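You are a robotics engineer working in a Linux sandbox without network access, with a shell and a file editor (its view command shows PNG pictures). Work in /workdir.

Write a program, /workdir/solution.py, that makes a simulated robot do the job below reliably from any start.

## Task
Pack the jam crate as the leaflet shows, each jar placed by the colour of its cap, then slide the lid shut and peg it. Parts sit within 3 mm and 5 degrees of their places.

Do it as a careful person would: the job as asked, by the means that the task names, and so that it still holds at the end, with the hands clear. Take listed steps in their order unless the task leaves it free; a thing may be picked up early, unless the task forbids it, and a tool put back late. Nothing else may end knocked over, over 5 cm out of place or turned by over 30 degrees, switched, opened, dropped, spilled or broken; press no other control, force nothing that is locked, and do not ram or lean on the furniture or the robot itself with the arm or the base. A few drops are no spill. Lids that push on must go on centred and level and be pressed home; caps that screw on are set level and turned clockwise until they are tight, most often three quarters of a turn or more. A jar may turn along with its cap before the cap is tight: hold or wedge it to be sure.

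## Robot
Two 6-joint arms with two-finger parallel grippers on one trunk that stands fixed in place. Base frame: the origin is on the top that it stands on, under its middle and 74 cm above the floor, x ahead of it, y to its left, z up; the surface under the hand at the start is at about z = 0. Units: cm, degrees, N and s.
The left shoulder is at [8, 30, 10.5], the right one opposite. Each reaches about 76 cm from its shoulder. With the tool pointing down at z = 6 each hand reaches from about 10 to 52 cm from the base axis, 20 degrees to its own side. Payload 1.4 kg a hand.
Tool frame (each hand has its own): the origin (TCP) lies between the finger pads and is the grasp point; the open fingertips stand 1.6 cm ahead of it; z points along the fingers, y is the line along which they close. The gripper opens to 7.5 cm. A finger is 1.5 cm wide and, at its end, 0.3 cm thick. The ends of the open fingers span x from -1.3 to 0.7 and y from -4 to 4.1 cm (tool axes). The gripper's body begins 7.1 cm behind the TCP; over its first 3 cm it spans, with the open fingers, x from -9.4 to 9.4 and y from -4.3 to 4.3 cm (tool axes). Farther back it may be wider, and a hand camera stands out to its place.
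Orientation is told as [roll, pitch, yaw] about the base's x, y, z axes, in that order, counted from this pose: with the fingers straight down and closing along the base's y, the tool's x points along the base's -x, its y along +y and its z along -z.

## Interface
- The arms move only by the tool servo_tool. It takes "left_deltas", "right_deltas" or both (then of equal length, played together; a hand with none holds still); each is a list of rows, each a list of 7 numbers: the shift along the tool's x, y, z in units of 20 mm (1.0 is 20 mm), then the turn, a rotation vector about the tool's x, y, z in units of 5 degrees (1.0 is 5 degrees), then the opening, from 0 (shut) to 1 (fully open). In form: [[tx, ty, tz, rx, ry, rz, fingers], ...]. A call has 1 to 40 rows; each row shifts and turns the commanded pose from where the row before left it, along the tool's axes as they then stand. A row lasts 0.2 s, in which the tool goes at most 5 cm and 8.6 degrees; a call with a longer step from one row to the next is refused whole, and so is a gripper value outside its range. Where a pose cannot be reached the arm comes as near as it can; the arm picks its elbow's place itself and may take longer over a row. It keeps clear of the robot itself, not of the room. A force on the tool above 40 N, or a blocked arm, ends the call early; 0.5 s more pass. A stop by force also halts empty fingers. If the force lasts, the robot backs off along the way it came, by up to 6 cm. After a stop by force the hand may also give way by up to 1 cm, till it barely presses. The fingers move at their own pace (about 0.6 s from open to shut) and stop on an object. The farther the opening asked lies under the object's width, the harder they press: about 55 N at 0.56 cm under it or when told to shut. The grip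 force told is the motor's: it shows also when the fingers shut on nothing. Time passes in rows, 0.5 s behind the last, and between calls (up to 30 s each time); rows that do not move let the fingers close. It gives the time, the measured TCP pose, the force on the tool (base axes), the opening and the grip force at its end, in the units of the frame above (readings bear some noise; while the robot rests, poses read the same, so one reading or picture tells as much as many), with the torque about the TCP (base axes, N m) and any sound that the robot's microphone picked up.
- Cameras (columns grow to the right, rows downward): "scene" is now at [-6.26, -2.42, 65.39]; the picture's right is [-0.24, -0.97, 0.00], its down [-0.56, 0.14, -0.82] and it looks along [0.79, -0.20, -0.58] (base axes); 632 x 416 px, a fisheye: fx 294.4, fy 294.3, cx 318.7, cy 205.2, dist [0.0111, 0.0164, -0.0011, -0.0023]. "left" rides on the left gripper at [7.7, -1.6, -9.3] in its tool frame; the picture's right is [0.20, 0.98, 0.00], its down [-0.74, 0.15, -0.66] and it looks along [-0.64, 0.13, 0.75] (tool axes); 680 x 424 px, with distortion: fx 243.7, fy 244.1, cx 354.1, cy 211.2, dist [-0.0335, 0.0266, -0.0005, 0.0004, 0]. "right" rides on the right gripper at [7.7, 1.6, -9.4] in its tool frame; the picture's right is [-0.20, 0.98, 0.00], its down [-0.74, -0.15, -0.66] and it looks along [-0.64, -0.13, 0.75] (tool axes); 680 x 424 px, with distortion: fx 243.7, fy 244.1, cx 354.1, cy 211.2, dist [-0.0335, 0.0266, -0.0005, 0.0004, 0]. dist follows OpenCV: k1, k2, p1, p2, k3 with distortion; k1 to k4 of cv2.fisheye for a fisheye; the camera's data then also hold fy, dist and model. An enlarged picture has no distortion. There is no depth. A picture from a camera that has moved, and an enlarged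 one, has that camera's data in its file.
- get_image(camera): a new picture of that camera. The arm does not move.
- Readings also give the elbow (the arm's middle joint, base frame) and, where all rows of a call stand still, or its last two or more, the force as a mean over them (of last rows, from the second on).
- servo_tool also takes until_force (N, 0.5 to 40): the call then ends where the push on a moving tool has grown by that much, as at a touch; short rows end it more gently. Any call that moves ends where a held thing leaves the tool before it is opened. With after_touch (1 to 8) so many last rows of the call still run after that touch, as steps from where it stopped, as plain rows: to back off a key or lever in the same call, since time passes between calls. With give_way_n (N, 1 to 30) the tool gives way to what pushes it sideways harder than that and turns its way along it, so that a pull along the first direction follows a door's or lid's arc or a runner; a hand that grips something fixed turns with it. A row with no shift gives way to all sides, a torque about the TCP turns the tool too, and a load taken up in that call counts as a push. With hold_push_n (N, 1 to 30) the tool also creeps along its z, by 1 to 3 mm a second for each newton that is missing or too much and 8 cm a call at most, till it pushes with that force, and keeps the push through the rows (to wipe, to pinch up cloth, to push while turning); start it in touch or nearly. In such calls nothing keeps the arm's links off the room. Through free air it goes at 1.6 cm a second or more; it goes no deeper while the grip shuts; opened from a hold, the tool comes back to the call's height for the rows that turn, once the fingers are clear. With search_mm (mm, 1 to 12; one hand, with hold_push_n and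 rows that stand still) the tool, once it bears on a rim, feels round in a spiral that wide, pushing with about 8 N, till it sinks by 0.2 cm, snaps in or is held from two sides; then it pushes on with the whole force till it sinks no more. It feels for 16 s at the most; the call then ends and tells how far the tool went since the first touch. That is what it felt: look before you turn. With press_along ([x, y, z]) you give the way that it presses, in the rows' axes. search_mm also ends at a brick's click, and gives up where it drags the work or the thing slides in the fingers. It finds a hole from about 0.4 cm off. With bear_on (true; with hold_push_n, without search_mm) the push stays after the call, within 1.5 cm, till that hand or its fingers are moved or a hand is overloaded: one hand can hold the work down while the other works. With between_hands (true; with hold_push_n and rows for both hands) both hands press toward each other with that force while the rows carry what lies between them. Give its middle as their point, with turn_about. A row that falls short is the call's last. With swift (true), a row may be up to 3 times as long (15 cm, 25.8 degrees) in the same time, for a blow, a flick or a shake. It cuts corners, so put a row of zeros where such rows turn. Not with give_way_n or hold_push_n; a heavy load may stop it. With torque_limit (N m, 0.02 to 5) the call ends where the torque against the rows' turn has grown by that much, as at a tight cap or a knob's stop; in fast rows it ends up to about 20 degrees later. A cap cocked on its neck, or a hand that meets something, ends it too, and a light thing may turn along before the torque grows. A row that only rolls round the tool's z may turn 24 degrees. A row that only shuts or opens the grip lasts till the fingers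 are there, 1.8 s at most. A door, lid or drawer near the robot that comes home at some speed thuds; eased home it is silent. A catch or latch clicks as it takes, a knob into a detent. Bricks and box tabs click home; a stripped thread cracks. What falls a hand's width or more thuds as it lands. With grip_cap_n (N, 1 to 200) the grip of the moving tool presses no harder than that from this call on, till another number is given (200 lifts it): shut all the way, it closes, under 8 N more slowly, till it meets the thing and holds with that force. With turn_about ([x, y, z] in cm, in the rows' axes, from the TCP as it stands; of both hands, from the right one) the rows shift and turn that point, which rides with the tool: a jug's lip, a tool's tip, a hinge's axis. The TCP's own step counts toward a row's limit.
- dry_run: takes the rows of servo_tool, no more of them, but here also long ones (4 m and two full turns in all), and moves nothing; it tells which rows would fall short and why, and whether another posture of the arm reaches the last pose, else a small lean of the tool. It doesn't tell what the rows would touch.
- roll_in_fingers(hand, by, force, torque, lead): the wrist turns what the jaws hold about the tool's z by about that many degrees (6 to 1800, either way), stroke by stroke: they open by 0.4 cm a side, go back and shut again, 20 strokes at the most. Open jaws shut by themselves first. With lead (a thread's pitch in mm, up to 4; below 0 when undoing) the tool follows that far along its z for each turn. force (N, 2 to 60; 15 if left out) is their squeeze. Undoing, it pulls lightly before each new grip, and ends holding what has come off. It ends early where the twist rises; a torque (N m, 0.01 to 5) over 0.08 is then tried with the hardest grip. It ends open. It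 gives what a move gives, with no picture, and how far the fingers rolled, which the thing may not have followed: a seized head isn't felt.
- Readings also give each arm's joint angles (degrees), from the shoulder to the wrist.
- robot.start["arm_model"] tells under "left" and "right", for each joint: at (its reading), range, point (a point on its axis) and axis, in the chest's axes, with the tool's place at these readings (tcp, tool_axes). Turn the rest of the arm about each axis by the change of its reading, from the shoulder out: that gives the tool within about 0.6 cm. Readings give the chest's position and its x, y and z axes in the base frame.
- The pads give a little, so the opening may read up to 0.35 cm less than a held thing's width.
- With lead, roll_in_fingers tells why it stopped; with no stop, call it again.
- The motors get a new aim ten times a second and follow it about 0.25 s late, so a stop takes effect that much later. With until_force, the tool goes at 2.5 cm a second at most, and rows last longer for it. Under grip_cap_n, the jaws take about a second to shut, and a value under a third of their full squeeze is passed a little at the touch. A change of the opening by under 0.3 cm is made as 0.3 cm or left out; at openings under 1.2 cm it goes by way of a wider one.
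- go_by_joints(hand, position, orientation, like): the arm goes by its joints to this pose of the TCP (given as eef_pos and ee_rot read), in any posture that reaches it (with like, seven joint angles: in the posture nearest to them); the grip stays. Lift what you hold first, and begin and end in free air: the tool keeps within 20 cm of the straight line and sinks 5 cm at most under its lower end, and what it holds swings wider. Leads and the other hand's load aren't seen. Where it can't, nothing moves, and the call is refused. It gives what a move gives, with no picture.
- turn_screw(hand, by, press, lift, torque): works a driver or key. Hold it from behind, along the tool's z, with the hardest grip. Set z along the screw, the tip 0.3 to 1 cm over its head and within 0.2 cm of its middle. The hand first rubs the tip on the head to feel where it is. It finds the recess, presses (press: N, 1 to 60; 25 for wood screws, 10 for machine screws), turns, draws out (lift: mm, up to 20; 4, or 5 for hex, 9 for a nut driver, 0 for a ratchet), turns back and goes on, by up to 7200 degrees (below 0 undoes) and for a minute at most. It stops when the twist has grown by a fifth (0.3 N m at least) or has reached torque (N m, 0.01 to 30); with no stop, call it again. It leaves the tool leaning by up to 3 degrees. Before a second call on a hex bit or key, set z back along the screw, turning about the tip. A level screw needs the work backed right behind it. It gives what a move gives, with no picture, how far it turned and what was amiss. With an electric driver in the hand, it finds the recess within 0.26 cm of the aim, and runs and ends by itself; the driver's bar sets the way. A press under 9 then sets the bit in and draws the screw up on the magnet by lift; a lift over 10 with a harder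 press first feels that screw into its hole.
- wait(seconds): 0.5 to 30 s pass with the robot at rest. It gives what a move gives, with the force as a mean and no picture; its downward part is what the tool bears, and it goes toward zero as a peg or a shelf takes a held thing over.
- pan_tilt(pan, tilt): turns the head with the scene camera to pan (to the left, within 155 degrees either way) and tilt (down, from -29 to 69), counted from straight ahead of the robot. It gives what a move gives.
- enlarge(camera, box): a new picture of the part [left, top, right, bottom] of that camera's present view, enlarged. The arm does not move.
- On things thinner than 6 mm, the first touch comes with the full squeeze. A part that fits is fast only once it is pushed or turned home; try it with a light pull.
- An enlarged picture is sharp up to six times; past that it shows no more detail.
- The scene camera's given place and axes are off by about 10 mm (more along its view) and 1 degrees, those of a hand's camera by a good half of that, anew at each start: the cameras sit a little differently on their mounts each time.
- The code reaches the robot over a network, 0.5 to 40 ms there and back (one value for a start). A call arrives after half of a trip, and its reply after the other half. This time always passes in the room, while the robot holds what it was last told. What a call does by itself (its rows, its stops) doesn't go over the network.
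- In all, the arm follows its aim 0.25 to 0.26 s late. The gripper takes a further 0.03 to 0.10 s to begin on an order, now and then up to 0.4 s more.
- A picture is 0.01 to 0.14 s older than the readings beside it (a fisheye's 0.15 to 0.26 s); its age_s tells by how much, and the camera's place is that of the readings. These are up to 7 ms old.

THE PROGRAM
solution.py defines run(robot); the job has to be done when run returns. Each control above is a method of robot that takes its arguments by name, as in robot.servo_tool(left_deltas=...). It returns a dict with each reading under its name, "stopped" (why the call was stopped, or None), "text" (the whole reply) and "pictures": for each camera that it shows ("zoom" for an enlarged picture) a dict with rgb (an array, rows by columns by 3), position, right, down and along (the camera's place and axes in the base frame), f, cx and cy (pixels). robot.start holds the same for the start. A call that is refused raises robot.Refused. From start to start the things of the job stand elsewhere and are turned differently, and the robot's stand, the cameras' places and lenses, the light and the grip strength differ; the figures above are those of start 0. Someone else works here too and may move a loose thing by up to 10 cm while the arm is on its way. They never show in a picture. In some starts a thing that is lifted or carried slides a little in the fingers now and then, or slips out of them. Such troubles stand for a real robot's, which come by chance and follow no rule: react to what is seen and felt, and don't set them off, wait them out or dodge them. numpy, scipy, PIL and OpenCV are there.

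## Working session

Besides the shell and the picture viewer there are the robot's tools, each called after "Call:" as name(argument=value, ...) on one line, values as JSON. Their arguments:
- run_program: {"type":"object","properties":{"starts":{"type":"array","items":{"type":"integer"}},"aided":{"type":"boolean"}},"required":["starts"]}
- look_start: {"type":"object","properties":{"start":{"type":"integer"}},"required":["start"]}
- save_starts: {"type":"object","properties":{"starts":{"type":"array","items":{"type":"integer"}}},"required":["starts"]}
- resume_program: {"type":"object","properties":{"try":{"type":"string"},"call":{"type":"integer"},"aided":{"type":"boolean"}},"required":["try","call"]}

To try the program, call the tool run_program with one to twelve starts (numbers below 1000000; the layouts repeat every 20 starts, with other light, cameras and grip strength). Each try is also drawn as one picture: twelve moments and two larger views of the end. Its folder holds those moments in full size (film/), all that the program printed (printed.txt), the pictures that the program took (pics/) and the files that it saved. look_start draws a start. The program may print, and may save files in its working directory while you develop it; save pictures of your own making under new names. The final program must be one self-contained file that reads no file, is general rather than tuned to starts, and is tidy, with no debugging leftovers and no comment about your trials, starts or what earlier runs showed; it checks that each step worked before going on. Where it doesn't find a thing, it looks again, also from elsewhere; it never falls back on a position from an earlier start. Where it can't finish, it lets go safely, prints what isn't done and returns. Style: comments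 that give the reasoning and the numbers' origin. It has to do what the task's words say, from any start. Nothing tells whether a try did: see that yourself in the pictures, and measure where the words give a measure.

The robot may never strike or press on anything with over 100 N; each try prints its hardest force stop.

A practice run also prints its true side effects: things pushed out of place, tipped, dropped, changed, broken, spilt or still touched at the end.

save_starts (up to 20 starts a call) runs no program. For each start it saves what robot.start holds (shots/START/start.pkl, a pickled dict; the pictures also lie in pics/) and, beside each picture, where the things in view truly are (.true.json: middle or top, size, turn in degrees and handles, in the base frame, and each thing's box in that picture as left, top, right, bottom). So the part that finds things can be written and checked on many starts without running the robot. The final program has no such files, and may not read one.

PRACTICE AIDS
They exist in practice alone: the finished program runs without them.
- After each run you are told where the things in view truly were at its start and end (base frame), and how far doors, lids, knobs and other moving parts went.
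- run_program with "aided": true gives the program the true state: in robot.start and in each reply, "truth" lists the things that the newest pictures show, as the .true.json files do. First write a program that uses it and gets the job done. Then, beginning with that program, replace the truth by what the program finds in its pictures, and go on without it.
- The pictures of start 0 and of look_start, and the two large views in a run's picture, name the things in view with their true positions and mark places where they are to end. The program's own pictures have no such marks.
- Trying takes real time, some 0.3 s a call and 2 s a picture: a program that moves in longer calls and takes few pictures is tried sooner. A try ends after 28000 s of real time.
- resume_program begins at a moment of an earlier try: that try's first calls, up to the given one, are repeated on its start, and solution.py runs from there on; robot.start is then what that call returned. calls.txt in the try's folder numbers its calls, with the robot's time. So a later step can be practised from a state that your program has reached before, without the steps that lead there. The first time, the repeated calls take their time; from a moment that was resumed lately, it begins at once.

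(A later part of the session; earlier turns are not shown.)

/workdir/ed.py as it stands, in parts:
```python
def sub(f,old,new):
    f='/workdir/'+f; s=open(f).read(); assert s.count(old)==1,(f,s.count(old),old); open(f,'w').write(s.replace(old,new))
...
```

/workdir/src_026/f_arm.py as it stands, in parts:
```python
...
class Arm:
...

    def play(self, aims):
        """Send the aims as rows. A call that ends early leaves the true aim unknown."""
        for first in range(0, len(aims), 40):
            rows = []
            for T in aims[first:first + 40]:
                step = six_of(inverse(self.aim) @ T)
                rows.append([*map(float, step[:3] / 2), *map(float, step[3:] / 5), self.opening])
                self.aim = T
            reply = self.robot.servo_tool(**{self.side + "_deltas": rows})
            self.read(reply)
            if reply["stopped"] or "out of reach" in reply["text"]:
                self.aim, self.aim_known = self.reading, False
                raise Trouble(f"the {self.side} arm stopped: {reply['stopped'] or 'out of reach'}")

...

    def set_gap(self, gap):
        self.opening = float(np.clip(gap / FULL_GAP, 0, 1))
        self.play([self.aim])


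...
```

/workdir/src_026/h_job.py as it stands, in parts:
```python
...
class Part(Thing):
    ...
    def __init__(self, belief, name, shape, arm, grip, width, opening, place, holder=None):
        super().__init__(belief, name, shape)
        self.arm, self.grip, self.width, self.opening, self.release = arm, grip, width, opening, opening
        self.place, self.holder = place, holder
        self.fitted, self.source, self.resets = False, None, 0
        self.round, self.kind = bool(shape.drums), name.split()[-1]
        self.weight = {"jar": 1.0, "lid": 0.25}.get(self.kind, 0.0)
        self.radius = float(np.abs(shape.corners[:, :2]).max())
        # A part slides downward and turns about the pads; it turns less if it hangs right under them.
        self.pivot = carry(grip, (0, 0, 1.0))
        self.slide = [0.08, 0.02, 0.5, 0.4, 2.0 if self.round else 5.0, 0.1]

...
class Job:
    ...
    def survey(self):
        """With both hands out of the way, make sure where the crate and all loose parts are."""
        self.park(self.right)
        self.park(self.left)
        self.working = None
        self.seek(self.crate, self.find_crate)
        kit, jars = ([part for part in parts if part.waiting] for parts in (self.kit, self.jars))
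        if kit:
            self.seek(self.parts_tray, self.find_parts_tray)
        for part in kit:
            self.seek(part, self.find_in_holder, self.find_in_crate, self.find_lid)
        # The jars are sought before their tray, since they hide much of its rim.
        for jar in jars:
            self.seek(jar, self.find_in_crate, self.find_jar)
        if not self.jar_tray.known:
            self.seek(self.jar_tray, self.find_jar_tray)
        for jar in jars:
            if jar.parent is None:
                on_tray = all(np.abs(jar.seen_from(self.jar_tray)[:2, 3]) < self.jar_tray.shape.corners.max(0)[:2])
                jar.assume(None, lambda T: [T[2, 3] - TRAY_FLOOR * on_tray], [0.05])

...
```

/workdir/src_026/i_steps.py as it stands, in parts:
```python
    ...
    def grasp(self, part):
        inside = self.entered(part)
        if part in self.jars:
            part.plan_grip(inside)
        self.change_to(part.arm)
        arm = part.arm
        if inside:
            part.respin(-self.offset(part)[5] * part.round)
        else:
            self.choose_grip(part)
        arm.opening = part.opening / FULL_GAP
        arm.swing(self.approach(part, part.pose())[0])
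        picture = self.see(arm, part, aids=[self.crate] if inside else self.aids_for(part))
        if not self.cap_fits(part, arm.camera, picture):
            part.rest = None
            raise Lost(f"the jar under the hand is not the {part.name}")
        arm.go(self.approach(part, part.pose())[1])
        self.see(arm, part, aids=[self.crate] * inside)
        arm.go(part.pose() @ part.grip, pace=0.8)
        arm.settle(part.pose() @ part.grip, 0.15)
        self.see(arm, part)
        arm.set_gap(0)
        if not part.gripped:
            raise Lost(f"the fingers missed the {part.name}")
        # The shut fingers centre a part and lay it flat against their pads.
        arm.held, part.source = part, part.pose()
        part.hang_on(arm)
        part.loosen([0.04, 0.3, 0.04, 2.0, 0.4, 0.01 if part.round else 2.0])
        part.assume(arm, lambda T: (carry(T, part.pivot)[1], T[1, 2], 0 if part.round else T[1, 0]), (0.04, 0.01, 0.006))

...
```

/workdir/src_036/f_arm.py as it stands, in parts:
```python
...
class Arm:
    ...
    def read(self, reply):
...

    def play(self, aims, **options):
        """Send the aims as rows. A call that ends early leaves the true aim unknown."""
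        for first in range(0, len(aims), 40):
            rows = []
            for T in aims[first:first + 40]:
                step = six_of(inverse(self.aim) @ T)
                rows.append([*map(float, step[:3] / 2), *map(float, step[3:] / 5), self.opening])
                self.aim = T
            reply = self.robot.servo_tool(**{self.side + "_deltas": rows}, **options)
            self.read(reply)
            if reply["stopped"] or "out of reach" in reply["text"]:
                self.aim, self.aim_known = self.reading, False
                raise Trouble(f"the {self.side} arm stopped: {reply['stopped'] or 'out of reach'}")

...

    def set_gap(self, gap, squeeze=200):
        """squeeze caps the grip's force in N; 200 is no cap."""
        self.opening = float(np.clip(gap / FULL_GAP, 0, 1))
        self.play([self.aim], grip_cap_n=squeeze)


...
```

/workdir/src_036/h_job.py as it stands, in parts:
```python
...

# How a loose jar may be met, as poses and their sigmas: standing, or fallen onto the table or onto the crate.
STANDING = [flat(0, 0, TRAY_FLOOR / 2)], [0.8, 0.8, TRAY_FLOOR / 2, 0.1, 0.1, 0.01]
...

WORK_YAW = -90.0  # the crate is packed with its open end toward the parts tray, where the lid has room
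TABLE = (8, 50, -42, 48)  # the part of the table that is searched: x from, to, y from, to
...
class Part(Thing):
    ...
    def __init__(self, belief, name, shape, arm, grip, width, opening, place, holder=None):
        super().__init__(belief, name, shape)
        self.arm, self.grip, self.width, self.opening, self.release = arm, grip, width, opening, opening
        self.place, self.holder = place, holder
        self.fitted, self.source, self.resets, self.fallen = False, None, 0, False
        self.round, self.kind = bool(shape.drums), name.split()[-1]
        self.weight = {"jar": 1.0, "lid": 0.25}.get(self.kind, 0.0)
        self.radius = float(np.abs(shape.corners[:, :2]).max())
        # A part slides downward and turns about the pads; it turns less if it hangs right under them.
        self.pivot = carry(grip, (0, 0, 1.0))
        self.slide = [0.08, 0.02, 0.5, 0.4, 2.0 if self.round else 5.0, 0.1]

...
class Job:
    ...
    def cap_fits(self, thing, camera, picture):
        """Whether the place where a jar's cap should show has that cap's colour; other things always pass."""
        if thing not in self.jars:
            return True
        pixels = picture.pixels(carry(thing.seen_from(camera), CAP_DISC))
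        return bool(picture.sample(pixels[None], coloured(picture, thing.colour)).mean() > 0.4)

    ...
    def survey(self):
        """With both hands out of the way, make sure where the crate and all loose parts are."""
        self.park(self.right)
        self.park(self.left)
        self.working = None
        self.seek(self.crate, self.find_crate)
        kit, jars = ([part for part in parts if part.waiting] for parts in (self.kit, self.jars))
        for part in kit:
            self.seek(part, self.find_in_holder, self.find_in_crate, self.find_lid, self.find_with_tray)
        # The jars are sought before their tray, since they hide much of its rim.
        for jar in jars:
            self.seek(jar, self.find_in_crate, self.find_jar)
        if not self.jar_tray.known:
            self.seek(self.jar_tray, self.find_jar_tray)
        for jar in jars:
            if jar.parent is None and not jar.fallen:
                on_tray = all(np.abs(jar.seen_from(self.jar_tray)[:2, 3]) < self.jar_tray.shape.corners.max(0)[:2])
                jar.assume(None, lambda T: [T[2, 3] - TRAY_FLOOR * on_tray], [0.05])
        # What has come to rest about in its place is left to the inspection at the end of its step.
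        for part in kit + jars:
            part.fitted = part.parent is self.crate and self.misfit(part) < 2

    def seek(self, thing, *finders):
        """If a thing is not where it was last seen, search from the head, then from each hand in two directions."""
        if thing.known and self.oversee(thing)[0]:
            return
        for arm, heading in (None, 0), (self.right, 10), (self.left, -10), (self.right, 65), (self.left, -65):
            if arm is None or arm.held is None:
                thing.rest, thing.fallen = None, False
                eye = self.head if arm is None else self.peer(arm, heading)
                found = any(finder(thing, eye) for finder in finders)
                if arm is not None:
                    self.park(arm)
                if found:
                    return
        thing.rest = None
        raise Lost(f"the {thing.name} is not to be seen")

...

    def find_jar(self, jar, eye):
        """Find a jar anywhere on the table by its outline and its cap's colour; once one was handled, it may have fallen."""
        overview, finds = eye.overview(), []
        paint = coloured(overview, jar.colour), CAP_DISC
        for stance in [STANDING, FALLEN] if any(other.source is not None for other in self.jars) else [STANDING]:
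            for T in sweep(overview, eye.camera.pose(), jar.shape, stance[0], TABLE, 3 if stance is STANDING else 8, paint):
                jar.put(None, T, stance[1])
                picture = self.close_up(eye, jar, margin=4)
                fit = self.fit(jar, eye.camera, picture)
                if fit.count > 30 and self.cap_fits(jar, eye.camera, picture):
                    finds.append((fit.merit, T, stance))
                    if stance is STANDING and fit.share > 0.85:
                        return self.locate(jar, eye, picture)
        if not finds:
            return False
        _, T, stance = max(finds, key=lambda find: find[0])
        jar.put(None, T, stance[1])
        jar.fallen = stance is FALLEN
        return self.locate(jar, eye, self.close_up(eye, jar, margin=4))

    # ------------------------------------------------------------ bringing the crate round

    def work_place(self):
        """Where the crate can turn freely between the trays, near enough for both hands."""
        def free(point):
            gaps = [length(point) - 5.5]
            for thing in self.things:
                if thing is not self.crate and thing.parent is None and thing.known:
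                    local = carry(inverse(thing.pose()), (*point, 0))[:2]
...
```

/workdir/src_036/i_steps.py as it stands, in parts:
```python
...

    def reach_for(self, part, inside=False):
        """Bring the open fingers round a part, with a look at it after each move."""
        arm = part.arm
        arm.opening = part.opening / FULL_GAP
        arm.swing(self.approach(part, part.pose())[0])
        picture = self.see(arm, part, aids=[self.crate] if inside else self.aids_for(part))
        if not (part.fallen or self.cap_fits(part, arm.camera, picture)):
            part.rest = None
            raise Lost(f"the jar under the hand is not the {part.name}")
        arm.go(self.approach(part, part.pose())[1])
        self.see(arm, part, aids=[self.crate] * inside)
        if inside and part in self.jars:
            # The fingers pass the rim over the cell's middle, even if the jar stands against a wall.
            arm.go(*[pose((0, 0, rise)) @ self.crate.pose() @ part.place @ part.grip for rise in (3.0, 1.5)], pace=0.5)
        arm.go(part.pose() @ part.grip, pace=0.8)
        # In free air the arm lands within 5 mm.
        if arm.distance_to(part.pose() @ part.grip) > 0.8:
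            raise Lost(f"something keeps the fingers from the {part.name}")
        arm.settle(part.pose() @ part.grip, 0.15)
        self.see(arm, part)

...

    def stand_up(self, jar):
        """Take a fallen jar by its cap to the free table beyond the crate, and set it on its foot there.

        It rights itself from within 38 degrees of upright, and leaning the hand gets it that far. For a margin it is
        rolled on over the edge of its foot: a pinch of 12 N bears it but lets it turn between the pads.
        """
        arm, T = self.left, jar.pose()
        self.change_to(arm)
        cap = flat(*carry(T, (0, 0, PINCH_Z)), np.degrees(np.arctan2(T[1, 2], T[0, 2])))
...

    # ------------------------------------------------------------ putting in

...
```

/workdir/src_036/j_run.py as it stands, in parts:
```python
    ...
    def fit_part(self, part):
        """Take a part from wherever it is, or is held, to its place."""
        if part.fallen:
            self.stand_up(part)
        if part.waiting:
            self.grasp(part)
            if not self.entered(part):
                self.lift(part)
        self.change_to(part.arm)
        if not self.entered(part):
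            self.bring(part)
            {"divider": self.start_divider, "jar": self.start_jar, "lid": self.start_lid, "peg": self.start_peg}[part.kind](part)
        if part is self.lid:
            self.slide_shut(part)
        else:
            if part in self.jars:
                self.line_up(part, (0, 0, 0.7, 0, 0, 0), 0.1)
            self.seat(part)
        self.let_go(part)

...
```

```bash
cd /workdir && cat src/a_geom.py src/c_kin.py src/d_shapes.py
```

```text
from itertools import product

import cv2
import numpy as np
from scipy.spatial import ConvexHull
from scipy.spatial.transform import Rotation

# ---------------------------------------------------------------- poses
# A pose is a 4 x 4 matrix; lengths are in cm and angles in degrees throughout.


def pose(position=(0, 0, 0), rotation=None):
    T = np.eye(4)
    T[:3, 3] = position
    if rotation is not None:
        T[:3, :3] = rotation
    return T


def turn(vector):
    """The rotation matrix of a rotation vector."""
    return cv2.Rodrigues(np.radians(np.asarray(vector, float)))[0]


def turn_of(rotation):
    return np.degrees(Rotation.from_matrix(rotation[:3, :3]).as_rotvec())


def nudge(six):
    """The pose of a shift (first three numbers) and a rotation vector (last three)."""
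    return pose(six[:3], turn(six[3:6]))


def six_of(T):
    return np.r_[T[:3, 3], turn_of(T)]


def flat(x, y, z=0.0, yaw=0.0):
    return pose((x, y, z), turn((0, 0, yaw)))


def inverse(T):
    return pose(-T[:3, :3].T @ T[:3, 3], T[:3, :3].T)


def carry(T, points):
    return np.asarray(points, float) @ T[:3, :3].T + T[:3, 3]


def yaw_of(T):
    return float(np.degrees(np.arctan2(T[1, 0], T[0, 0])))


def wrap(angle, period=360.0):
    return (angle + period / 2) % period - period / 2


def length(vector):
    return float(np.linalg.norm(vector))


# ---------------------------------------------------------------- arm geometry

DOWN = np.diag([-1.0, 1.0, -1.0])  # the tool's axes when it points straight down


def tool_pose(position, heading=0.0, lean=0.0):
    """The tool pointing down, turned by heading, its fingers swung forward (away from its camera) by lean."""
    return pose(position, turn((0, 0, heading)) @ turn((0, -lean, 0)) @ DOWN)


class Chain:
    """One arm's joints, from robot.start["arm_model"]."""

    def __init__(self, start, side):
        model = start["arm_model"][side]
        self.real = [i for i, axis in enumerate(model["axis"]) if length(axis) > 0.5]
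        chest = pose(start["chest position"], np.array(start["chest axes"], float).T)
        self.rest = np.array(model["at"], float)[self.real]
        self.limits = np.array(model["range"], float)[self.real]
        self.points = carry(chest, np.array(model["point"])[self.real])
        axes = np.array(model["axis"], float)[self.real] @ chest[:3, :3].T
        self.axes = axes / np.linalg.norm(axes, axis=1, keepdims=True)
        self.tool = chest @ pose(model["tcp"], Rotation.from_matrix(np.array(model["tool_axes"]).T).as_matrix())
        self.foot = self.points[0, :2]

    def forward(self, angles):
        """The tool's pose, and each joint's axis and a point on it."""
        T, axes, points = np.eye(4), [], []
        for axis, point, change in zip(self.axes, self.points, angles - self.rest):
            axes.append(T[:3, :3] @ axis)
            points.append(carry(T, point))
            rotation = turn(axis * change)
            T = T @ pose(point - rotation @ point, rotation)
        return T @ self.tool, np.array(axes), np.array(points)

    def levers(self, angles, point):
        """Each joint's lever, in units of 10 cm, for a weight at this point of the tool."""
        T, axes, points = self.forward(angles)
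        reach = carry(T, point) - points
        return (axes[:, 1] * reach[:, 0] - axes[:, 0] * reach[:, 1]) / 10

    def solve(self, T, guess=None):
        """Joint angles for a pose, or None. A turn of one degree counts like 0.3 cm."""
        angles = (self.rest if guess is None else guess).copy()
        for _ in range(80):
            now, axes, points = self.forward(angles)
            miss = np.r_[T[:3, 3] - now[:3, 3], 0.3 * turn_of(T @ inverse(now))]
            if length(miss) < 1e-3:
                return angles
            slopes = np.vstack([np.radians(np.cross(axes, now[:3, 3] - points).T), 0.3 * axes.T])
            step = np.linalg.solve(slopes.T @ slopes + 1e-5 * np.eye(6), slopes.T @ miss)
            angles += step * min(1, 20 / np.abs(step).max())
        return None

    def seed(self, T):
        """A first guess at the joint angles for a pose with the tool about down."""
        bearing = self.bearing(T[:3, 3])
        heading = np.degrees(np.arctan2(T[1, 1], T[0, 1])) - 90
        mirror = np.sign(self.axes[0, 2])
        return np.array([mirror * bearing, *self.rest[1:5], mirror * wrap(bearing - heading)])

    def room(self, angles):
        """Degrees left to the nearest joint limit."""
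        return float(np.minimum(angles - self.limits[:, 0], self.limits[:, 1] - angles).min())

    def bearing(self, point):
        """The direction from the arm's foot to a point."""
        return float(np.degrees(np.arctan2(point[1] - self.foot[1], point[0] - self.foot[0])))


# ---------------------------------------------------------------- the things' shapes
# The sizes are measured on the parts. Each thing's origin is the middle of its foot.


def block(x0, x1, y0, y1, z0, z1):
    return [(x, y, z) for x in (x0, x1) for y in (y0, y1) for z in (z0, z1)]


def sides(corners):
    return list(zip(corners, corners[1:] + corners[:1]))


def rectangle(x0, x1, y0, y1, z):
    return [(x0, y0, z), (x1, y0, z), (x1, y1, z), (x0, y1, z)]


def block_edges(x0, x1, y0, y1, z0, z1):
    foot, top = rectangle(x0, x1, y0, y1, z0), rectangle(x0, x1, y0, y1, z1)
    return sides(foot) + sides(top) + list(zip(foot, top))


def ring(radius, z, x=0.0, count=32):
    return [(x + radius * np.cos(a), radius * np.sin(a), z) for a in np.linspace(0, 2 * np.pi, count + 1)]


def drum(radius, foot, top):
    return ring(radius, foot, count=12) + ring(radius, top, count=12)


# The crate's +x end is the open one: its wall stops at the sill, under the lips that form the lid's groove.
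CRATE_X, CRATE_Y, RIM = 10.5, 7.05, 8.97
INNER_X, INNER_Y, FLOOR = 9.1, 6.06, 0.6
SILL, LIP = 7.83, 8.45
GUIDE_TOP = 5.0
PEG_X = 9.8
CELL_X, CELL_Y, NOTCH_X = 6.1, 3.05, 3.05
DIVIDER_TALL, DIVIDER_THICK = 5.2, 0.3
LID_X, LID_Y, LID_THICK, LID_HOLE_X = 9.75, 6.4, 0.5, 9.05
HANDLE = (0.33, 5.27, -0.76, 0.76, LID_THICK, 2.25)
JAR_RADIUS, JAR_TALL, CAP_RADIUS, CAP_FOOT = 2.7, 6.8, 2.5, 5.6
PEG_TALL, PEG_RADIUS, HEAD_RADIUS, HEAD_FOOT = 3.7, 0.4, 0.8, 1.95
TRAY_FLOOR = 0.4


def crate_shape():
    X, Y, x, y = CRATE_X, CRATE_Y, INNER_X, INNER_Y
    lines = sides(rectangle(-X, X, -Y, Y, 0)) + sides(rectangle(-x, x, -y, y, FLOOR)) + [ring(0.45, SILL, PEG_X)]
    lines += [((-X, -Y, RIM), (-X, Y, RIM)), ((-x, -y, RIM), (-x, y, RIM)),
              ((X, -y, SILL), (X, y, SILL)), ((x, -y, SILL), (x, y, SILL))]
    for s in (1, -1):
        lines += [((-X, s * Y, RIM), (X, s * Y, RIM)), ((-x, s * y, RIM), (X, s * y, RIM)),
                  ((X, s * y, RIM), (X, s * Y, RIM)), ((-x, s * y, LIP), (X, s * y, LIP)),
                  ((-x, s * y, SILL), (x, s * y, SILL))]
        lines += [((end * X, s * Y, 0), (end * X, s * Y, RIM)) for end in (1, -1)]
        lines += [((end * x, s * y, FLOOR), (end * x, s * y, SILL)) for end in (1, -1)]
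    return Shape(lines, [block(-X, X, -Y, Y, 0, FLOOR), block(-X, X, y, Y, 0, RIM), block(-X, X, -Y, -y, 0, RIM),
                         block(-X, -x, -Y, Y, 0, RIM), block(x, X, -Y, Y, 0, SILL)])


def divider_shape(half, cuts, cut_foot, cut_top):
    """A plate in the x-z plane with cuts 0.4 wide, whose mouths flare to 1.0."""
    t, tall, lines = DIVIDER_THICK / 2, DIVIDER_TALL, []
    for y in (t, -t):
        for z in (0, tall):
            open_here = cuts if z in (cut_foot, cut_top) else ()
            stops = [0.35 - half] + [x + s for x in open_here for s in (-0.5, 0.5)] + [half - 0.35]
            lines += [((a, y, z), (b, y, z)) for a, b in zip(stops[::2], stops[1::2])]
        lines += [((x, y, 0.35), (x, y, tall - 0.35)) for x in (half, -half)]
        lines += [((x + s, y, cut_foot + 0.3), (x + s, y, cut_top - 0.3)) for x in cuts for s in (0.16, -0.16)]
    return Shape(lines, [block(-half, half, -t, t, 0, tall)])


def lid_shape():
    """The nose, at -x, is narrowed by 0.4 a side over 0.8."""
    def edge(z):
        return [(LID_X, LID_Y, z), (0.8 - LID_X, LID_Y, z), (-LID_X, LID_Y - 0.4, z),
                (-LID_X, 0.4 - LID_Y, z), (0.8 - LID_X, -LID_Y, z), (LID_X, -LID_Y, z)]
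    return Shape(sides(edge(0)) + sides(edge(LID_THICK)) + block_edges(*HANDLE) + [ring(0.45, LID_THICK, LID_HOLE_X)],
                 [edge(0) + edge(LID_THICK), block(*HANDLE)])


def jar_shape():
    """Its edges are rounded, and they show about 0.3 mm wider than they are."""
    glass, cap, top = JAR_RADIUS + 0.03, CAP_RADIUS + 0.02, JAR_TALL - 0.16
    return Shape([ring(cap, top), ring(2.1, JAR_TALL), ring(cap, CAP_FOOT + 0.04), ring(glass, 0.35)],
                 [drum(glass, 0.05, 4.8), drum(cap, 4.8, top)], [(glass, 0.35, 4.6), (cap, CAP_FOOT, top)])


def peg_shape():
    shaft, head = (PEG_RADIUS, 0, HEAD_FOOT), (HEAD_RADIUS, HEAD_FOOT, PEG_TALL - 0.33)
    return Shape([ring(HEAD_RADIUS, head[2]), ring(0.5, PEG_TALL), ring(HEAD_RADIUS, HEAD_FOOT), ring(PEG_RADIUS, 0)],
                 [drum(*shaft), drum(*head) + ring(0.5, PEG_TALL, count=12)], [shaft, head])


def finger_shape(gap):
    """Both fingers in the tool's frame: wedges, straight on the camera's side and flaring on the far one."""
    lines, solids = [], [block(-9.4, 2.0, -7, 7, -14, -7.1)]
    for s in (1, -1):
        far = [(x, s * (gap / 2 + 0.045 * (1.6 - z)), z)
               for x, z in ((-0.36, 1.6), (-1.49, 0.6), (-2.55, -0.6), (-3.77, -2.1), (-4.95, -3.5))]
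        near = [(0.7 + 0.008 * (1.6 - z), s * (gap / 2 + thick), z)
                for thick, z in ((0.276, 1.6), (0.457, 0.6), (0.648, -0.6), (0.896, -1.5), (1.312, -2.5), (1.8, -3.7))]
        tip = (0.7, s * gap / 2, 1.6)
        lines += list(zip(far, far[1:])) + list(zip(near, near[1:])) + [(tip, far[0]), (tip, near[0])]
        root = [(x, s * (gap / 2 + y), -7.1) for x in (0.8, -8.5) for y in (0.2, 3.2)]
        for part in (near[:4] + far[:4], near[3:] + far[3:] + root):
            solids.append(part + [(x, s * gap / 2, z) for x, _, z in part if x > 0] +
                          [(x, y + 0.25 * s, z) for x, y, z in part if x < 0])
    return Shape(lines, solids)


def limb_shape(joints, radius):
    """An arm, roughly, as far as it hides things: a bar from each of these points to the next."""
    cube = np.array(block(*[-radius, radius] * 3)) * 0.7
    ball = np.vstack([cube, np.eye(3) * radius, -np.eye(3) * radius])
    return Shape([], [np.vstack([a + ball, b + ball]) for a, b in zip(joints, joints[1:])])


def tray_shape(x, y, tall):
    """The straight parts of a tray's rim; its corners are rounded over 2 cm."""
    lines = []
    z = tall - 0.1
    for inset in (0, 0.4):
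        lines += [((2 - x, s * (y - inset), z), (x - 2, s * (y - inset), z)) for s in (1, -1)]
        lines += [((s * (x - inset), 2 - y, z), (s * (x - inset), y - 2, z)) for s in (1, -1)]
    return Shape(lines, [block(-x, x, -y, y, 0, TRAY_FLOOR), block(-x, x, y - 0.4, y, 0, tall - 0.1),
                         block(-x, x, -y, 0.4 - y, 0, tall - 0.1), block(x - 0.4, x, -y, y, 0, tall - 0.1),
                         block(-x, 0.4 - x, -y, y, 0, tall - 0.1)])


def joined(pieces):
    """One shape from (shape, pose) pairs."""
    return Shape([carry(T, line) for shape, T in pieces for line in shape.lines],
                 [carry(T, solid) for shape, T in pieces for solid in shape.solids])
```

```bash
cd /workdir && cat ed.py && python3 - <<'E'
from ed import sub, cut
h='src/h_job.py'; i='src/i_steps.py'; j='src/j_run.py'; f='src/f_arm.py'
s=open(h).read()
a=s.index('# How a loose jar may be met'); b=s.index('WORK_YAW = ')
s=s[:a]+s[b:]
s=s.replace("self.fitted, self.source, self.resets, self.fallen = False, None, 0, False","self.fitted, self.source, self.resets = False, None, 0")
s=s.replace("if jar.parent is None and not jar.fallen:","if jar.parent is None:")
s=s.replace("thing.rest, thing.fallen = None, False","thing.rest = None")
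o=open('src_026/h_job.py').read()
old=o[o.index('    def find_jar(self, jar, eye):'):o.index('    # ------------------------------------------------------------ bringing the crate round')]
s=s[:s.index('    def find_jar(self, jar, eye):')]+old+s[s.index('    # ------------------------------------------------------------ bringing the crate round'):]
open(h,'w').write(s)
s=open(i).read()
s=s[:s.index('    def stand_up(self, jar):')]+s[s.index('    # ------------------------------------------------------------ putting in'):]
s=s.replace("if not (part.fallen or self.cap_fits(part, arm.camera, picture)):","if not self.cap_fits(part, arm.camera, picture):")
s=s.replace("def reach_for(self, part, inside=False):","def reach_for(self, part, inside):")
open(i,'w').write(s)
sub(j,"""        if part.fallen:
            self.stand_up(part)
""","")
sub(f,"def play(self, aims, **options):","def play(self, aims):")
sub(f,'rows}, **options)','rows})')
sub(f,'''    def set_gap(self, gap, squeeze=200):
        """squeeze caps the grip's force in N; 200 is no cap."""
''','''    def set_gap(self, gap):
''')
sub(f,"self.play([self.aim], grip_cap_n=squeeze)","self.play([self.aim])")
E
diff -r src_026 src; grep -n fallen src/*.py
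./build.sh && OMP_NUM_THREADS=1 timeout 500 python3 mock.py 3 | tail -5
```

```text
def sub(f,old,new):
    f='/workdir/'+f; s=open(f).read(); assert s.count(old)==1,(f,s.count(old),old); open(f,'w').write(s.replace(old,new))
def cut(f,start,end,new):
    """replace from start up to (not including) end"""
    f='/workdir/'+f; s=open(f).read(); i=s.index(start); j=len(s) if end is None else s.index(end,i+1); open(f,'w').write(s[:i]+new+s[j:])
diff -r src_026/f_arm.py src/f_arm.py
57a58,60
>     def distance_to(self, T):
>         return length((T - self.pose())[:3, 3])
> 
diff -r src_026/g_find.py src/g_find.py
83c83,84
< CAP_DISC = np.array([point for radius in (0.5, 1.2, 1.8) for point in ring(radius, JAR_TALL, count=12)])
---
> # Points within a cap, which have its colour from whichever side it is seen.
> CAP_DISC = np.array([point for radius in (0.5, 1.2, 1.8) for point in ring(radius, JAR_TALL - 0.3, count=12)])
diff -r src_026/h_job.py src/h_job.py
190c190
<         if length((goal - arm.pose())[:3, 3]) > 3:
---
>         if arm.distance_to(goal) > 3:
202,203d201
<         if kit:
<             self.seek(self.parts_tray, self.find_parts_tray)
205c203
<             self.seek(part, self.find_in_holder, self.find_in_crate, self.find_lid)
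---
>             self.seek(part, self.find_in_holder, self.find_in_crate, self.find_lid, self.find_with_tray)
214a213,215
>         # What has come to rest about in its place is left to the inspection at the end of its step.
>         for part in kit + jars:
>             part.fitted = part.parent is self.crate and self.misfit(part) < 2
275,280c276,282
<     def find_parts_tray(self, tray, eye):
<         """It is sought together with the parts that stand in its holders, first on the right."""
<         rim, untouched = tray.shape, [part for part in self.kit if part.source is None]
<         for part in untouched:
<             part.rest = None
<         tray.shape = joined([(rim, np.eye(4))] + [(part.shape, part.holder) for part in untouched])
---
>     def find_with_tray(self, part, eye):
>         """The parts tray is sought together with all that stands in its holders, first on the right."""
>         tray = self.parts_tray
>         rim, untouched = tray.shape, [other for other in self.kit if other.source is None]
>         for other in untouched:
>             other.rest = None
>         tray.shape = joined([(rim, np.eye(4))] + [(other.shape, other.holder) for other in untouched])
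285,287c287,289
<         for part in untouched:
<             part.put(tray, part.holder, IN_HOLDER)
<         return found
---
>         for other in untouched:
>             other.put(tray, other.holder, IN_HOLDER)
>         return found and self.find_in_holder(part, eye)
309c311
<         return self.match(part, eye.camera, self.close_up(eye, part))
---
>         return part.known and self.match(part, eye.camera, self.close_up(eye, part))
312,313c314,316
<         """A lid that lies about, perhaps on the edge of something, can still be taken by its handle."""
<         return part is self.lid and self.find(part, eye, TABLE, [1, 1, 0.8, 4, 4, 3], 1.0, 0.75)
---
>         """A dropped lid lies before the crate, perhaps on the edge of something, and is still taken by its handle."""
>         area = (*TABLE[:3], self.crate.pose()[1, 3] - CRATE_X)
>         return part is self.lid and part.source is not None and self.find(part, eye, area, [1, 1, 0.8, 4, 4, 3], 1.0, 0.75)
diff -r src_026/i_steps.py src/i_steps.py
37,41c37,38
<     def grasp(self, part):
<         inside = self.entered(part)
<         if part in self.jars:
<             part.plan_grip(inside)
<         self.change_to(part.arm)
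---
>     def reach_for(self, part, inside):
>         """Bring the open fingers round a part, with a look at it after each move."""
43,46d39
<         if inside:
<             part.respin(-self.offset(part)[5] * part.round)
<         else:
<             self.choose_grip(part)
54a48,50
>         if inside and part in self.jars:
>             # The fingers pass the rim over the cell's middle, even if the jar stands against a wall.
>             arm.go(*[pose((0, 0, rise)) @ self.crate.pose() @ part.place @ part.grip for rise in (3.0, 1.5)], pace=0.5)
55a52,54
>         # In free air the arm lands within 5 mm.
>         if arm.distance_to(part.pose() @ part.grip) > 0.8:
>             raise Lost(f"something keeps the fingers from the {part.name}")
57a57,68
> 
>     def grasp(self, part):
>         inside = self.entered(part)
>         if part in self.jars:
>             part.plan_grip(inside)
>         arm = part.arm
>         self.change_to(arm)
>         if inside:
>             part.respin(-self.offset(part)[5] * part.round)
>         else:
>             self.choose_grip(part)
>         self.reach_for(part, inside)
77c88
<         if length((free - arm.pose())[:3, 3]) > 0.8:
---
>         if arm.distance_to(free) > 0.8:
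diff -r src_026/j_run.py src/j_run.py
100c100
<     """Work on after any trouble, till five in a row have brought no further part into its place."""
---
>     """Work on after any trouble, till five in a row have brought no progress."""
110,111c110,111
<             fitted = sum(part.fitted for part in job.parts)
<             troubles, best = (1, fitted) if fitted > best else (troubles + 1, best)
---
>             progress = sum(part.fitted + part.resets for part in job.parts)
>             troubles, best = (1, progress) if progress > best else (troubles + 1, best)
406 The crate is packed, shut and pegged.
layout 3 robot time 403 calls 212 pics 194 cpu 18
```

```bash
cd /workdir && cat src/b_vision.py src/e_belief.py
```

```text
# ---------------------------------------------------------------- pictures and edge fitting

# Strengths of edges, as the change of log brightness per px; the faintest is twice the cameras' averaged grain.
FAINT_EDGE, CLEAR_EDGE = 0.012, 0.05


class Picture:
    """One picture with its lens and the camera's pose as the robot tells it."""

    def __init__(self, data):
        self.rgb = np.ascontiguousarray(data["rgb"][:, :, :3])
        axes = np.array([data["right"], data["down"], data["along"]], float).T
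        self.told = pose(data["position"], Rotation.from_matrix(axes).as_matrix())
        self.focus = np.array([data["f"], data.get("fy", data["f"])], float)
        self.centre = np.array([data["cx"], data["cy"]], float)
        self.fisheye = data.get("model") == "fisheye"
        self.dist = np.r_[np.array(data.get("dist", []), float), np.zeros(5)][:5]
        self.size = np.array(self.rgb.shape[1::-1])
        # Logarithms make an edge in the shade count as much as one in the light.
        self.tone = np.log(cv2.GaussianBlur(self.rgb.astype(np.float32), (0, 0), 0.7) + 20.0)
        self.distances = None

    def pixels(self, points):
        """Where points, given in the camera's axes, show."""
        z = np.maximum(points[..., 2], 1e-3)
        x, y = points[..., 0] / z, points[..., 1] / z
        r2 = x * x + y * y
        k = self.dist
        if self.fisheye:
            r = np.sqrt(r2) + 1e-9
            a = np.arctan(r)
            gain = a * (1 + k[0] * a**2 + k[1] * a**4 + k[2] * a**6 + k[3] * a**8) / r
            bent = np.stack([x * gain, y * gain], -1)
        else:
            near = np.minimum(r2, 4.0)
            gain = 1 + k[0] * near + k[1] * near**2 + k[4] * near**3
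            bent = np.stack([x * gain + 2 * k[2] * x * y + k[3] * (r2 + 2 * x * x),
                             y * gain + 2 * k[3] * x * y + k[2] * (r2 + 2 * y * y)], -1)
        return bent * self.focus + self.centre

    def rays(self, pixels):
        lens = np.array([[self.focus[0], 0, self.centre[0]], [0, self.focus[1], self.centre[1]], [0, 0, 1]])
        pixels = np.asarray(pixels, float).reshape(-1, 1, 2)
        if self.fisheye:
            plain = cv2.fisheye.undistortPoints(pixels, lens, self.dist[:4])
        else:
            plain = cv2.undistortPoints(pixels, lens, self.dist)
        return np.c_[plain.reshape(-1, 2), np.ones(len(pixels))]

    def shows(self, pixels, margin=3):
        return np.all((pixels > margin) & (pixels < self.size - 1 - margin), axis=-1)

    def sample(self, pixels, layer=None):
        layer = self.tone if layer is None else layer
        grid = pixels.astype(np.float32).reshape(pixels.shape[0], -1, 2)
        values = cv2.remap(layer, grid, None, cv2.INTER_LINEAR, borderMode=cv2.BORDER_REPLICATE)
        return values.reshape(pixels.shape[:-1] + layer.shape[2:])


def hull(corners):
    """A convex solid as the planes of its faces: rows [normal, offset], below 0 inside."""
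    return np.unique(ConvexHull(np.asarray(corners, float)).equations.round(5), axis=0)


class Shape:
    """A rigid thing: lines that show as edges, and convex solids that hide what lies behind them.

    drums are upright cylinders (radius, foot, top) about the z axis, whose flanks show as edges too.
    """

    def __init__(self, lines, solids=(), drums=()):
        self.lines = [np.array(line, float) for line in lines]
        self.solids = [np.array(corners, float) for corners in solids]
        self.drums = list(drums)
        faces = [hull(corners) for corners in self.solids]
        most = max([len(f) for f in faces], default=1)
        self.faces = np.array([np.resize(f, (most, 4)) for f in faces]).reshape(-1, most, 4)
        self.corners = np.vstack(self.solids)
        self.dots = self.dotted(self.lines)

    @staticmethod
    def dotted(lines):
        """Points 0.4 mm apart along the lines, with their directions and the number of their line."""
        dots = []
        for number, line in enumerate(lines):
            for a, b in zip(line, line[1:]):
                count = max(1, int(length(b - a) / 0.04))
                points = a + np.outer((np.arange(count) + 0.5) / count, b - a)
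                dots.append(np.c_[points, np.tile([*(b - a) / length(b - a), number], (count, 1))])
        return np.vstack(dots) if dots else np.zeros((0, 7))

    def flanks(self, eye):
        lines = []
        for radius, foot, top in self.drums:
            if length(eye[:2]) > 1.05 * radius:
                for sign in (1, -1):
                    angle = np.arctan2(eye[1], eye[0]) + sign * np.arccos(radius / length(eye[:2]))
                    lines.append(np.array([(radius * np.cos(angle), radius * np.sin(angle), z) for z in (foot, top)]))
        return self.dotted(lines) + [0, 0, 0, 0, 0, 0, len(self.lines)]

    def hides(self, eye, points, margin):
        """Which points lie behind the solids, grown by margin, as seen from eye."""
        if len(self.faces) == 0 or len(points) == 0:
            return np.zeros(len(points), bool)
        room = margin - self.faces[..., 3] - self.faces[..., :3] @ eye
        rate = np.tensordot(points - eye, self.faces[..., :3], (1, 2)) + 1e-12
        meet = room / rate
        enter, leave = np.where(rate < 0, meet, -np.inf).max(-1), np.where(rate > 0, meet, np.inf).min(-1)
        return ((enter < leave) & (enter < 1) & (leave > 0)).any(1)

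    def samples(self, picture, T, spacing, screens=()):
        """Points about spacing px apart on the edges that show, with their directions and line numbers.

        screens are other things that may stand in front, as (shape, pose in the camera, margin).
        """
        eye = inverse(T)[:3, 3]
        dots = np.vstack([self.dots, self.flanks(eye)])
        seen = carry(T, dots[:, :3])
        pixels = picture.pixels(seen)
        step = np.linalg.norm(np.diff(pixels, axis=0, prepend=pixels[:1]), axis=1)
        step[np.diff(dots[:, 6], prepend=-1) != 0] = 0
        cell = np.cumsum(np.minimum(step, spacing)) // spacing
        keep = (np.diff(cell, prepend=0) > 0) & (seen[:, 2] > 1.5) & picture.shows(pixels)
        keep[keep] = ~self.hides(eye, dots[keep, :3], -0.02)
        for shape, S, margin in screens:
            back = inverse(S)
            keep[keep] = ~shape.hides(back[:3, 3], carry(back, seen[keep]), margin)
        return dots[keep, :3], dots[keep, 3:6], dots[keep, 6].astype(int)


def outline(picture, T, points, directions):
    """The pixels of edge points and the edges' unit normals there."""
    pixels = picture.pixels(carry(T, points))
    along = picture.pixels(carry(T, points + 0.02 * directions)) - pixels
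    along /= np.linalg.norm(along, axis=-1, keepdims=True) + 1e-9
    return pixels, np.stack([-along[..., 1], along[..., 0]], -1)


def crossings(picture, pixels, normals, reach):
    """The edges met within reach px along each normal: their offsets and strengths (0 where none)."""
    steps = np.arange(-np.ceil(reach) - 2, np.ceil(reach) + 2.1, 0.5)
    along = np.stack([normals[:, 1], -normals[:, 0]], -1)
    line = pixels[:, None] + steps[None, :, None] * normals[:, None]
    # Five lines side by side average out the grain and weaken edges that run another way.
    # Blur mixes light, so an edge lies where the light changes most; that goes with the square of a pixel's value.
    light = sum(np.exp(2 * picture.sample(line + side * along[:, None])) for side in (-3, -1.5, 0, 1.5, 3))
    rise = light[:, 2:] - light[:, :-2]
    slope = np.sqrt((rise**2).mean(-1))
    strength = np.sqrt(((rise / light[:, 1:-1]) ** 2).mean(-1))[:, 1:-1] / 2
    before, here, after = slope[:, :-2], slope[:, 1:-1], slope[:, 2:]
    peak = (here > before) & (here >= after) & (strength > FAINT_EDGE) & picture.shows(line[:, 2:-2], 1)
    offsets = steps[2:-2] + 0.25 * (before - after) / np.minimum(before - 2 * here + after, -1e-9) * peak
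    return offsets, strength * peak


class Sight:
    """One shape in one picture; place(x) gives its pose in the camera for the unknowns x."""

    def __init__(self, picture, shape, place, screens=None, spacing=5.0):
        self.picture, self.shape, self.place, self.spacing = picture, shape, place, spacing
        self.screens = screens or (lambda x: ())

    def samples(self, x, spacing=None):
        return self.shape.samples(self.picture, self.place(x), spacing or self.spacing, self.screens(x))


def refine(sight, x, spread):
    """Pull a shape's edges onto the picture's, within ever fewer px. spread is the covariance of x about zero.

    Returns x, its covariance, the share of its edge points that found an edge and how many there were.
    """
    picture, prior = sight.picture, np.linalg.inv(spread)
    for reach in (7, 5, 3, 2):
        points, directions, number = sight.samples(x)
        if len(points) == 0:
            return x, spread, (0.0, 0)
        pixels, normals = outline(picture, sight.place(x), points, directions)
        slopes = np.stack([((picture.pixels(carry(sight.place(x + 1e-3 * e), points)) - pixels) * normals).sum(1) / 1e-3
                           for e in np.eye(len(x))], 1)
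        offsets, strengths = crossings(picture, pixels, normals, reach)
        # The points of one edge share its error (bevel, shadow), so long edges are weighted down.
        weight = 1 / np.sqrt(1 + np.bincount(number)[number] / 4)
        move, rows = np.zeros(len(x)), np.arange(len(points))
        for width in (0.6 * reach, 0.45 * reach, 0.35 * reach, 0.35 * reach):
            misses = (offsets - (slopes @ move)[:, None]) / width
            likings = np.minimum(strengths / CLEAR_EDGE, 1.5) * np.exp(-0.5 * misses**2)
            liking, offset = likings.max(1), offsets[rows, likings.argmax(1)]
            trust = weight * np.minimum(liking, 1) / max(0.5, 0.5 * width) ** 2
            stiffness = prior + slopes.T @ (slopes * trust[:, None])
            move = np.linalg.solve(stiffness, slopes.T @ (trust * offset) - prior @ x)
        x = x + move
    return x, np.linalg.inv(stiffness), (float(np.minimum(2 * liking, 1).mean()), len(points))


def edge_distances(picture):
    """For each of 12 edge directions, how many px it is to the nearest such edge."""
    if picture.distances is None:
        dx = cv2.Sobel(picture.tone, cv2.CV_32F, 1, 0, scale=1 / 8)
        dy = cv2.Sobel(picture.tone, cv2.CV_32F, 0, 1, scale=1 / 8)
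        strongest = (dx * dx + dy * dy).argmax(-1)[..., None]
        dx, dy = (cv2.GaussianBlur(np.take_along_axis(d, strongest, -1)[..., 0], (0, 0), 0.7) for d in (dx, dy))
        lines = cv2.Canny((dx * 2000).astype(np.int16), (dy * 2000).astype(np.int16),
                          2000 * 1.3 * FAINT_EDGE, 2000 * 2.5 * FAINT_EDGE, L2gradient=True) > 0
        angle = np.degrees(np.arctan2(dy, dx))
        picture.distances = np.stack([
            cv2.distanceTransform((~(lines & (np.abs(wrap(angle - 15 * k, 180)) < 14))).astype(np.uint8),
                                  cv2.DIST_L2, 3) for k in range(12)])
    return picture.distances


def nearness(picture, points, normals, width):
    """How well edge points (camera axes, guesses by points) lie on edges of their direction, from 0 to 1."""
    way = np.round(np.degrees(np.arctan2(normals[:, 1], normals[:, 0])) / 15).astype(int) % 12
    pixels = picture.pixels(points)
    at = np.clip(pixels + 0.5, 0, picture.size - 1).astype(int)
    near = 1 / (1 + (edge_distances(picture)[way, at[..., 1], at[..., 0]] / width) ** 2)
    return np.where(picture.shows(pixels), near, 0.3).mean(-1)


def sift(sight, spread, centre, random):
    """The five best of many random guesses round a centre, and by how many px such guesses scatter."""
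    picture, root = sight.picture, np.linalg.cholesky(spread)
    points, directions, _ = sight.samples(centre, 6)
    if len(points) < 8:
        return [], 0.0
    thin = slice(None, None, 1 + len(points) // 130)
    points, directions = points[thin], directions[thin]
    # The pose is linear enough in the unknowns to shift the points by their slopes.
    middle = carry(sight.place(centre), points)
    slopes = np.stack([(carry(sight.place(centre + 1e-2 * e), points) - middle) / 1e-2 for e in root.T])
    base, normals = outline(picture, sight.place(centre), points, directions)
    wobble = np.sqrt(sum((((picture.pixels(middle + 0.1 * s) - base) * normals).sum(1) / 0.1) ** 2 for s in slopes))
    wobble = max(float(np.median(wobble)), 2.0)

    def scores(guesses, width):
        oddness = ((guesses + np.linalg.solve(root, centre)) ** 2).sum(1)
        return nearness(picture, middle + np.tensordot(guesses, slopes, 1), normals, width) - 0.002 * oddness

    guesses = 1.2 * random.standard_normal((3000, len(centre)))
    guesses = guesses[np.argsort(-scores(guesses, max(wobble / 3, 2.0)))[:60]]
    for stride in (0.5, 0.4, 0.3, 0.22, 0.16, 0.12, 0.09, 0.06, 0.04):
        steps = random.standard_normal((len(guesses), 40, len(centre))) * random.uniform(0.2, 1, (len(guesses), 40, 1))
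        offspring = guesses[:, None] + stride * steps
        offspring[:, 0] = guesses
        marks = scores(offspring.reshape(-1, len(centre)), max(0.6 * stride * wobble, 1.5)).reshape(len(guesses), -1)
        guesses = offspring[np.arange(len(guesses)), marks.argmax(1)]
        guesses = guesses[np.argsort(-marks.max(1))[:int(0.78 * len(guesses))]]
    return list(centre + guesses[:5] @ root.T), wobble


def search(sight, spread):
    """Find a shape whose place is known only roughly: refine the likeliest guesses and take the best.

    Where it may be far off, a part of its outline can pass for the whole; so the sifting is repeated from there.
    """
    random = np.random.default_rng(0)
    best = np.zeros(len(spread))
    expected, results = max(len(sight.samples(best)[0]), 1), []
    for _ in range(5):
        guesses, wobble = sift(sight, spread, best, random)
        for guess in [best, *guesses]:
            x, covariance, (share, count) = refine(sight, guess, spread)
            merit = share * min(1, count / (0.6 * expected)) - 0.002 * x @ np.linalg.solve(spread, x)
            results.append((merit, x, covariance, share, count))
        _, best, covariance, share, count = max(results, key=lambda result: result[0])
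        if wobble < 12:
            break
    return best, covariance, (share, count)


# ---------------------------------------------------------------- what the robot believes


def scatter(sigmas, pivot):
    """The covariance of a small shift and a small turn about a pivot."""
    lever = np.eye(6)
    lever[:3, 3:] = np.radians(np.cross(pivot, np.eye(3))).T
    return (lever * np.square(sigmas)) @ lever.T


class Belief:
    """One Kalman filter over all small errors: those of the cameras, of the arms and of the things' poses.

    The readings are some degrees off, so every picture also serves to calibrate the arm that took it.
    """

    def __init__(self):
        self.x, self.spread = np.zeros(0), np.zeros((0, 0))

    def add(self, sigmas):
        part = len(self.x) + np.arange(len(sigmas))
        self.x, self.spread = np.pad(self.x, (0, len(part))), np.pad(self.spread, (0, len(part)))
        self.fade(part, 0.0, sigmas)
        return part

    def fade(self, part, keep, sigmas):
        """Forget all but the share keep of what is known about these unknowns."""
        self.x[part] *= keep
        self.spread[part] *= keep
        self.spread[:, part] *= keep
        self.spread[part, part] += (1 - keep**2) * np.square(sigmas)

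    def slopes(self, function, parts):
        here = function(self.x)
        slopes = np.zeros((len(here), len(self.x)))
        for i in np.unique(parts):
            x = self.x.copy()
            x[i] += 0.01
            slopes[:, i] = (function(x) - here) / 0.01
        return slopes

    def learn(self, slopes, stiffness, pull):
        """Take in a measurement in information form, which may leave some directions unmeasured."""
        link = self.spread @ slopes.T
        gain = link @ np.linalg.inv(np.eye(len(pull)) + stiffness @ slopes @ link)
        self.x = self.x + gain @ pull
        self.spread = self.spread - gain @ stiffness @ link.T
        self.spread = (self.spread + self.spread.T) / 2

    def assume(self, function, parts, sigmas):
        """Take in that function(x) is zero within sigmas."""
        stiffness = np.diag(1 / np.square(sigmas))
        self.learn(self.slopes(function, parts), stiffness, -stiffness @ function(self.x))


class Frame:
    """A pose that is known up to a small error and rides on a parent (None: on the table)."""

    def __init__(self, belief, parent=None, rest=None, sigmas=(0,) * 6):
        self.belief, self.parent, self.rest = belief, parent, rest
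        self.own, self.pivot = belief.add(sigmas), np.zeros(3)

    @property
    def parts(self):
        return self.own if self.parent is None else np.r_[self.own, self.parent.parts]

    @property
    def known(self):
        return self.rest is not None and getattr(self.parent, "known", True)

    def pose(self, x=None):
        x = self.belief.x if x is None else x
        T = self.rest @ nudge(x[self.own])
        return T if self.parent is None else self.parent.pose(x) @ T

    def seen_from(self, other, x=None):
        return self.pose(x) if other is None else inverse(other.pose(x)) @ self.pose(x)

    def linked(self, other):
        """The pose as seen from the other frame, and how it changes with the unknowns."""
        T = self.seen_from(other)
        back = inverse(T)
        parts = self.parts if other is None else np.r_[self.parts, other.parts]
        return T, self.belief.slopes(lambda x: six_of(back @ self.seen_from(other, x)), parts)

    def put(self, parent, T, sigmas):
        self.parent, self.rest = parent, T
        self.belief.fade(self.own, 0.0, sigmas)

    def loosen(self, sigmas):
        self.belief.spread[np.ix_(self.own, self.own)] += scatter(sigmas, self.pivot)

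    def respin(self, angle):
        """Turn the frame of a symmetrical thing about its z."""
        spin = flat(0, 0, 0, angle)
        self.rebase(self.parent, self.seen_from(self.parent) @ spin,
                    np.kron(np.eye(2), spin[:3, :3].T) @ self.linked(self.parent)[1])

    def hang_on(self, parent):
        """Ride on another parent from now on, with all that is known so far."""
        self.rebase(parent, *self.linked(parent))

    def rebase(self, parent, rest, slopes):
        change = np.eye(len(self.belief.x))
        change[self.own] = slopes
        self.belief.spread = change @ self.belief.spread @ change.T
        self.belief.x[self.own] = 0
        self.parent, self.rest = parent, rest

    def assume(self, other, miss, sigmas):
        """Take in that miss(pose as seen from other) is zero within sigmas."""
        parts = self.parts if other is None else np.r_[self.parts, other.parts]
        self.belief.assume(lambda x: np.array(miss(self.seen_from(other, x)), float), parts, sigmas)


class Thing(Frame):
    """A frame with a shape; roughness tells how many times less exact than usual that shape is."""

    def __init__(self, belief, name, shape, roughness=1.0):
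        super().__init__(belief)
        self.name, self.shape, self.roughness = name, shape, roughness


# Bevels and shading shift the edges that a picture shows by about 0.3 mm, however sharp it is.
FIT_FLOOR = np.diag(np.square([0.03, 0.03, 0.03, 0.12, 0.12, 0.12]))


class Fit:
    """A thing's pose in one picture; accept() hands it to the belief.

    leeway (six sigmas) lets the thing have moved.
    share tells how much of its outline was found, oddness how far that was from what was believed.
    """

    def __init__(self, thing, camera, picture, screens, leeway):
        self.thing, self.leeway = thing, leeway
        T, self.slopes = thing.linked(camera)
        floor = FIT_FLOOR * thing.roughness**2
        self.prior = self.slopes @ thing.belief.spread @ self.slopes.T + scatter(leeway, thing.pivot) + floor
        # An outline that shows half a pixel too wide makes a small thing seem nearer.
        eye = inverse(T)[:3, 3] - thing.shape.corners.mean(0)
        breadth = np.ptp(thing.shape.corners[:, :2], axis=0).max()
        blur = np.r_[eye, 0, 0, 0] * (0.03 + 0.5 * length(eye) / picture.focus[0]) / breadth
        self.floor = floor + np.outer(blur, blur)
        sight = Sight(picture, thing.shape, lambda x: T @ nudge(x), lambda x: screens)
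        self.shift, self.spread, (self.share, self.count) = search(sight, self.prior)
        self.oddness = float(self.shift @ np.linalg.solve(self.prior, self.shift))
        self.pose, self.merit = T @ nudge(self.shift), self.share - 0.004 * self.oddness

    def accept(self):
        self.thing.loosen(self.leeway)
        sharp = np.linalg.inv(self.spread)
        stiffness = sharp - np.linalg.inv(self.prior)
        blunt = np.linalg.inv(np.eye(6) + stiffness @ self.floor)
        self.thing.belief.learn(self.slopes, blunt @ stiffness, blunt @ sharp @ self.shift)
```

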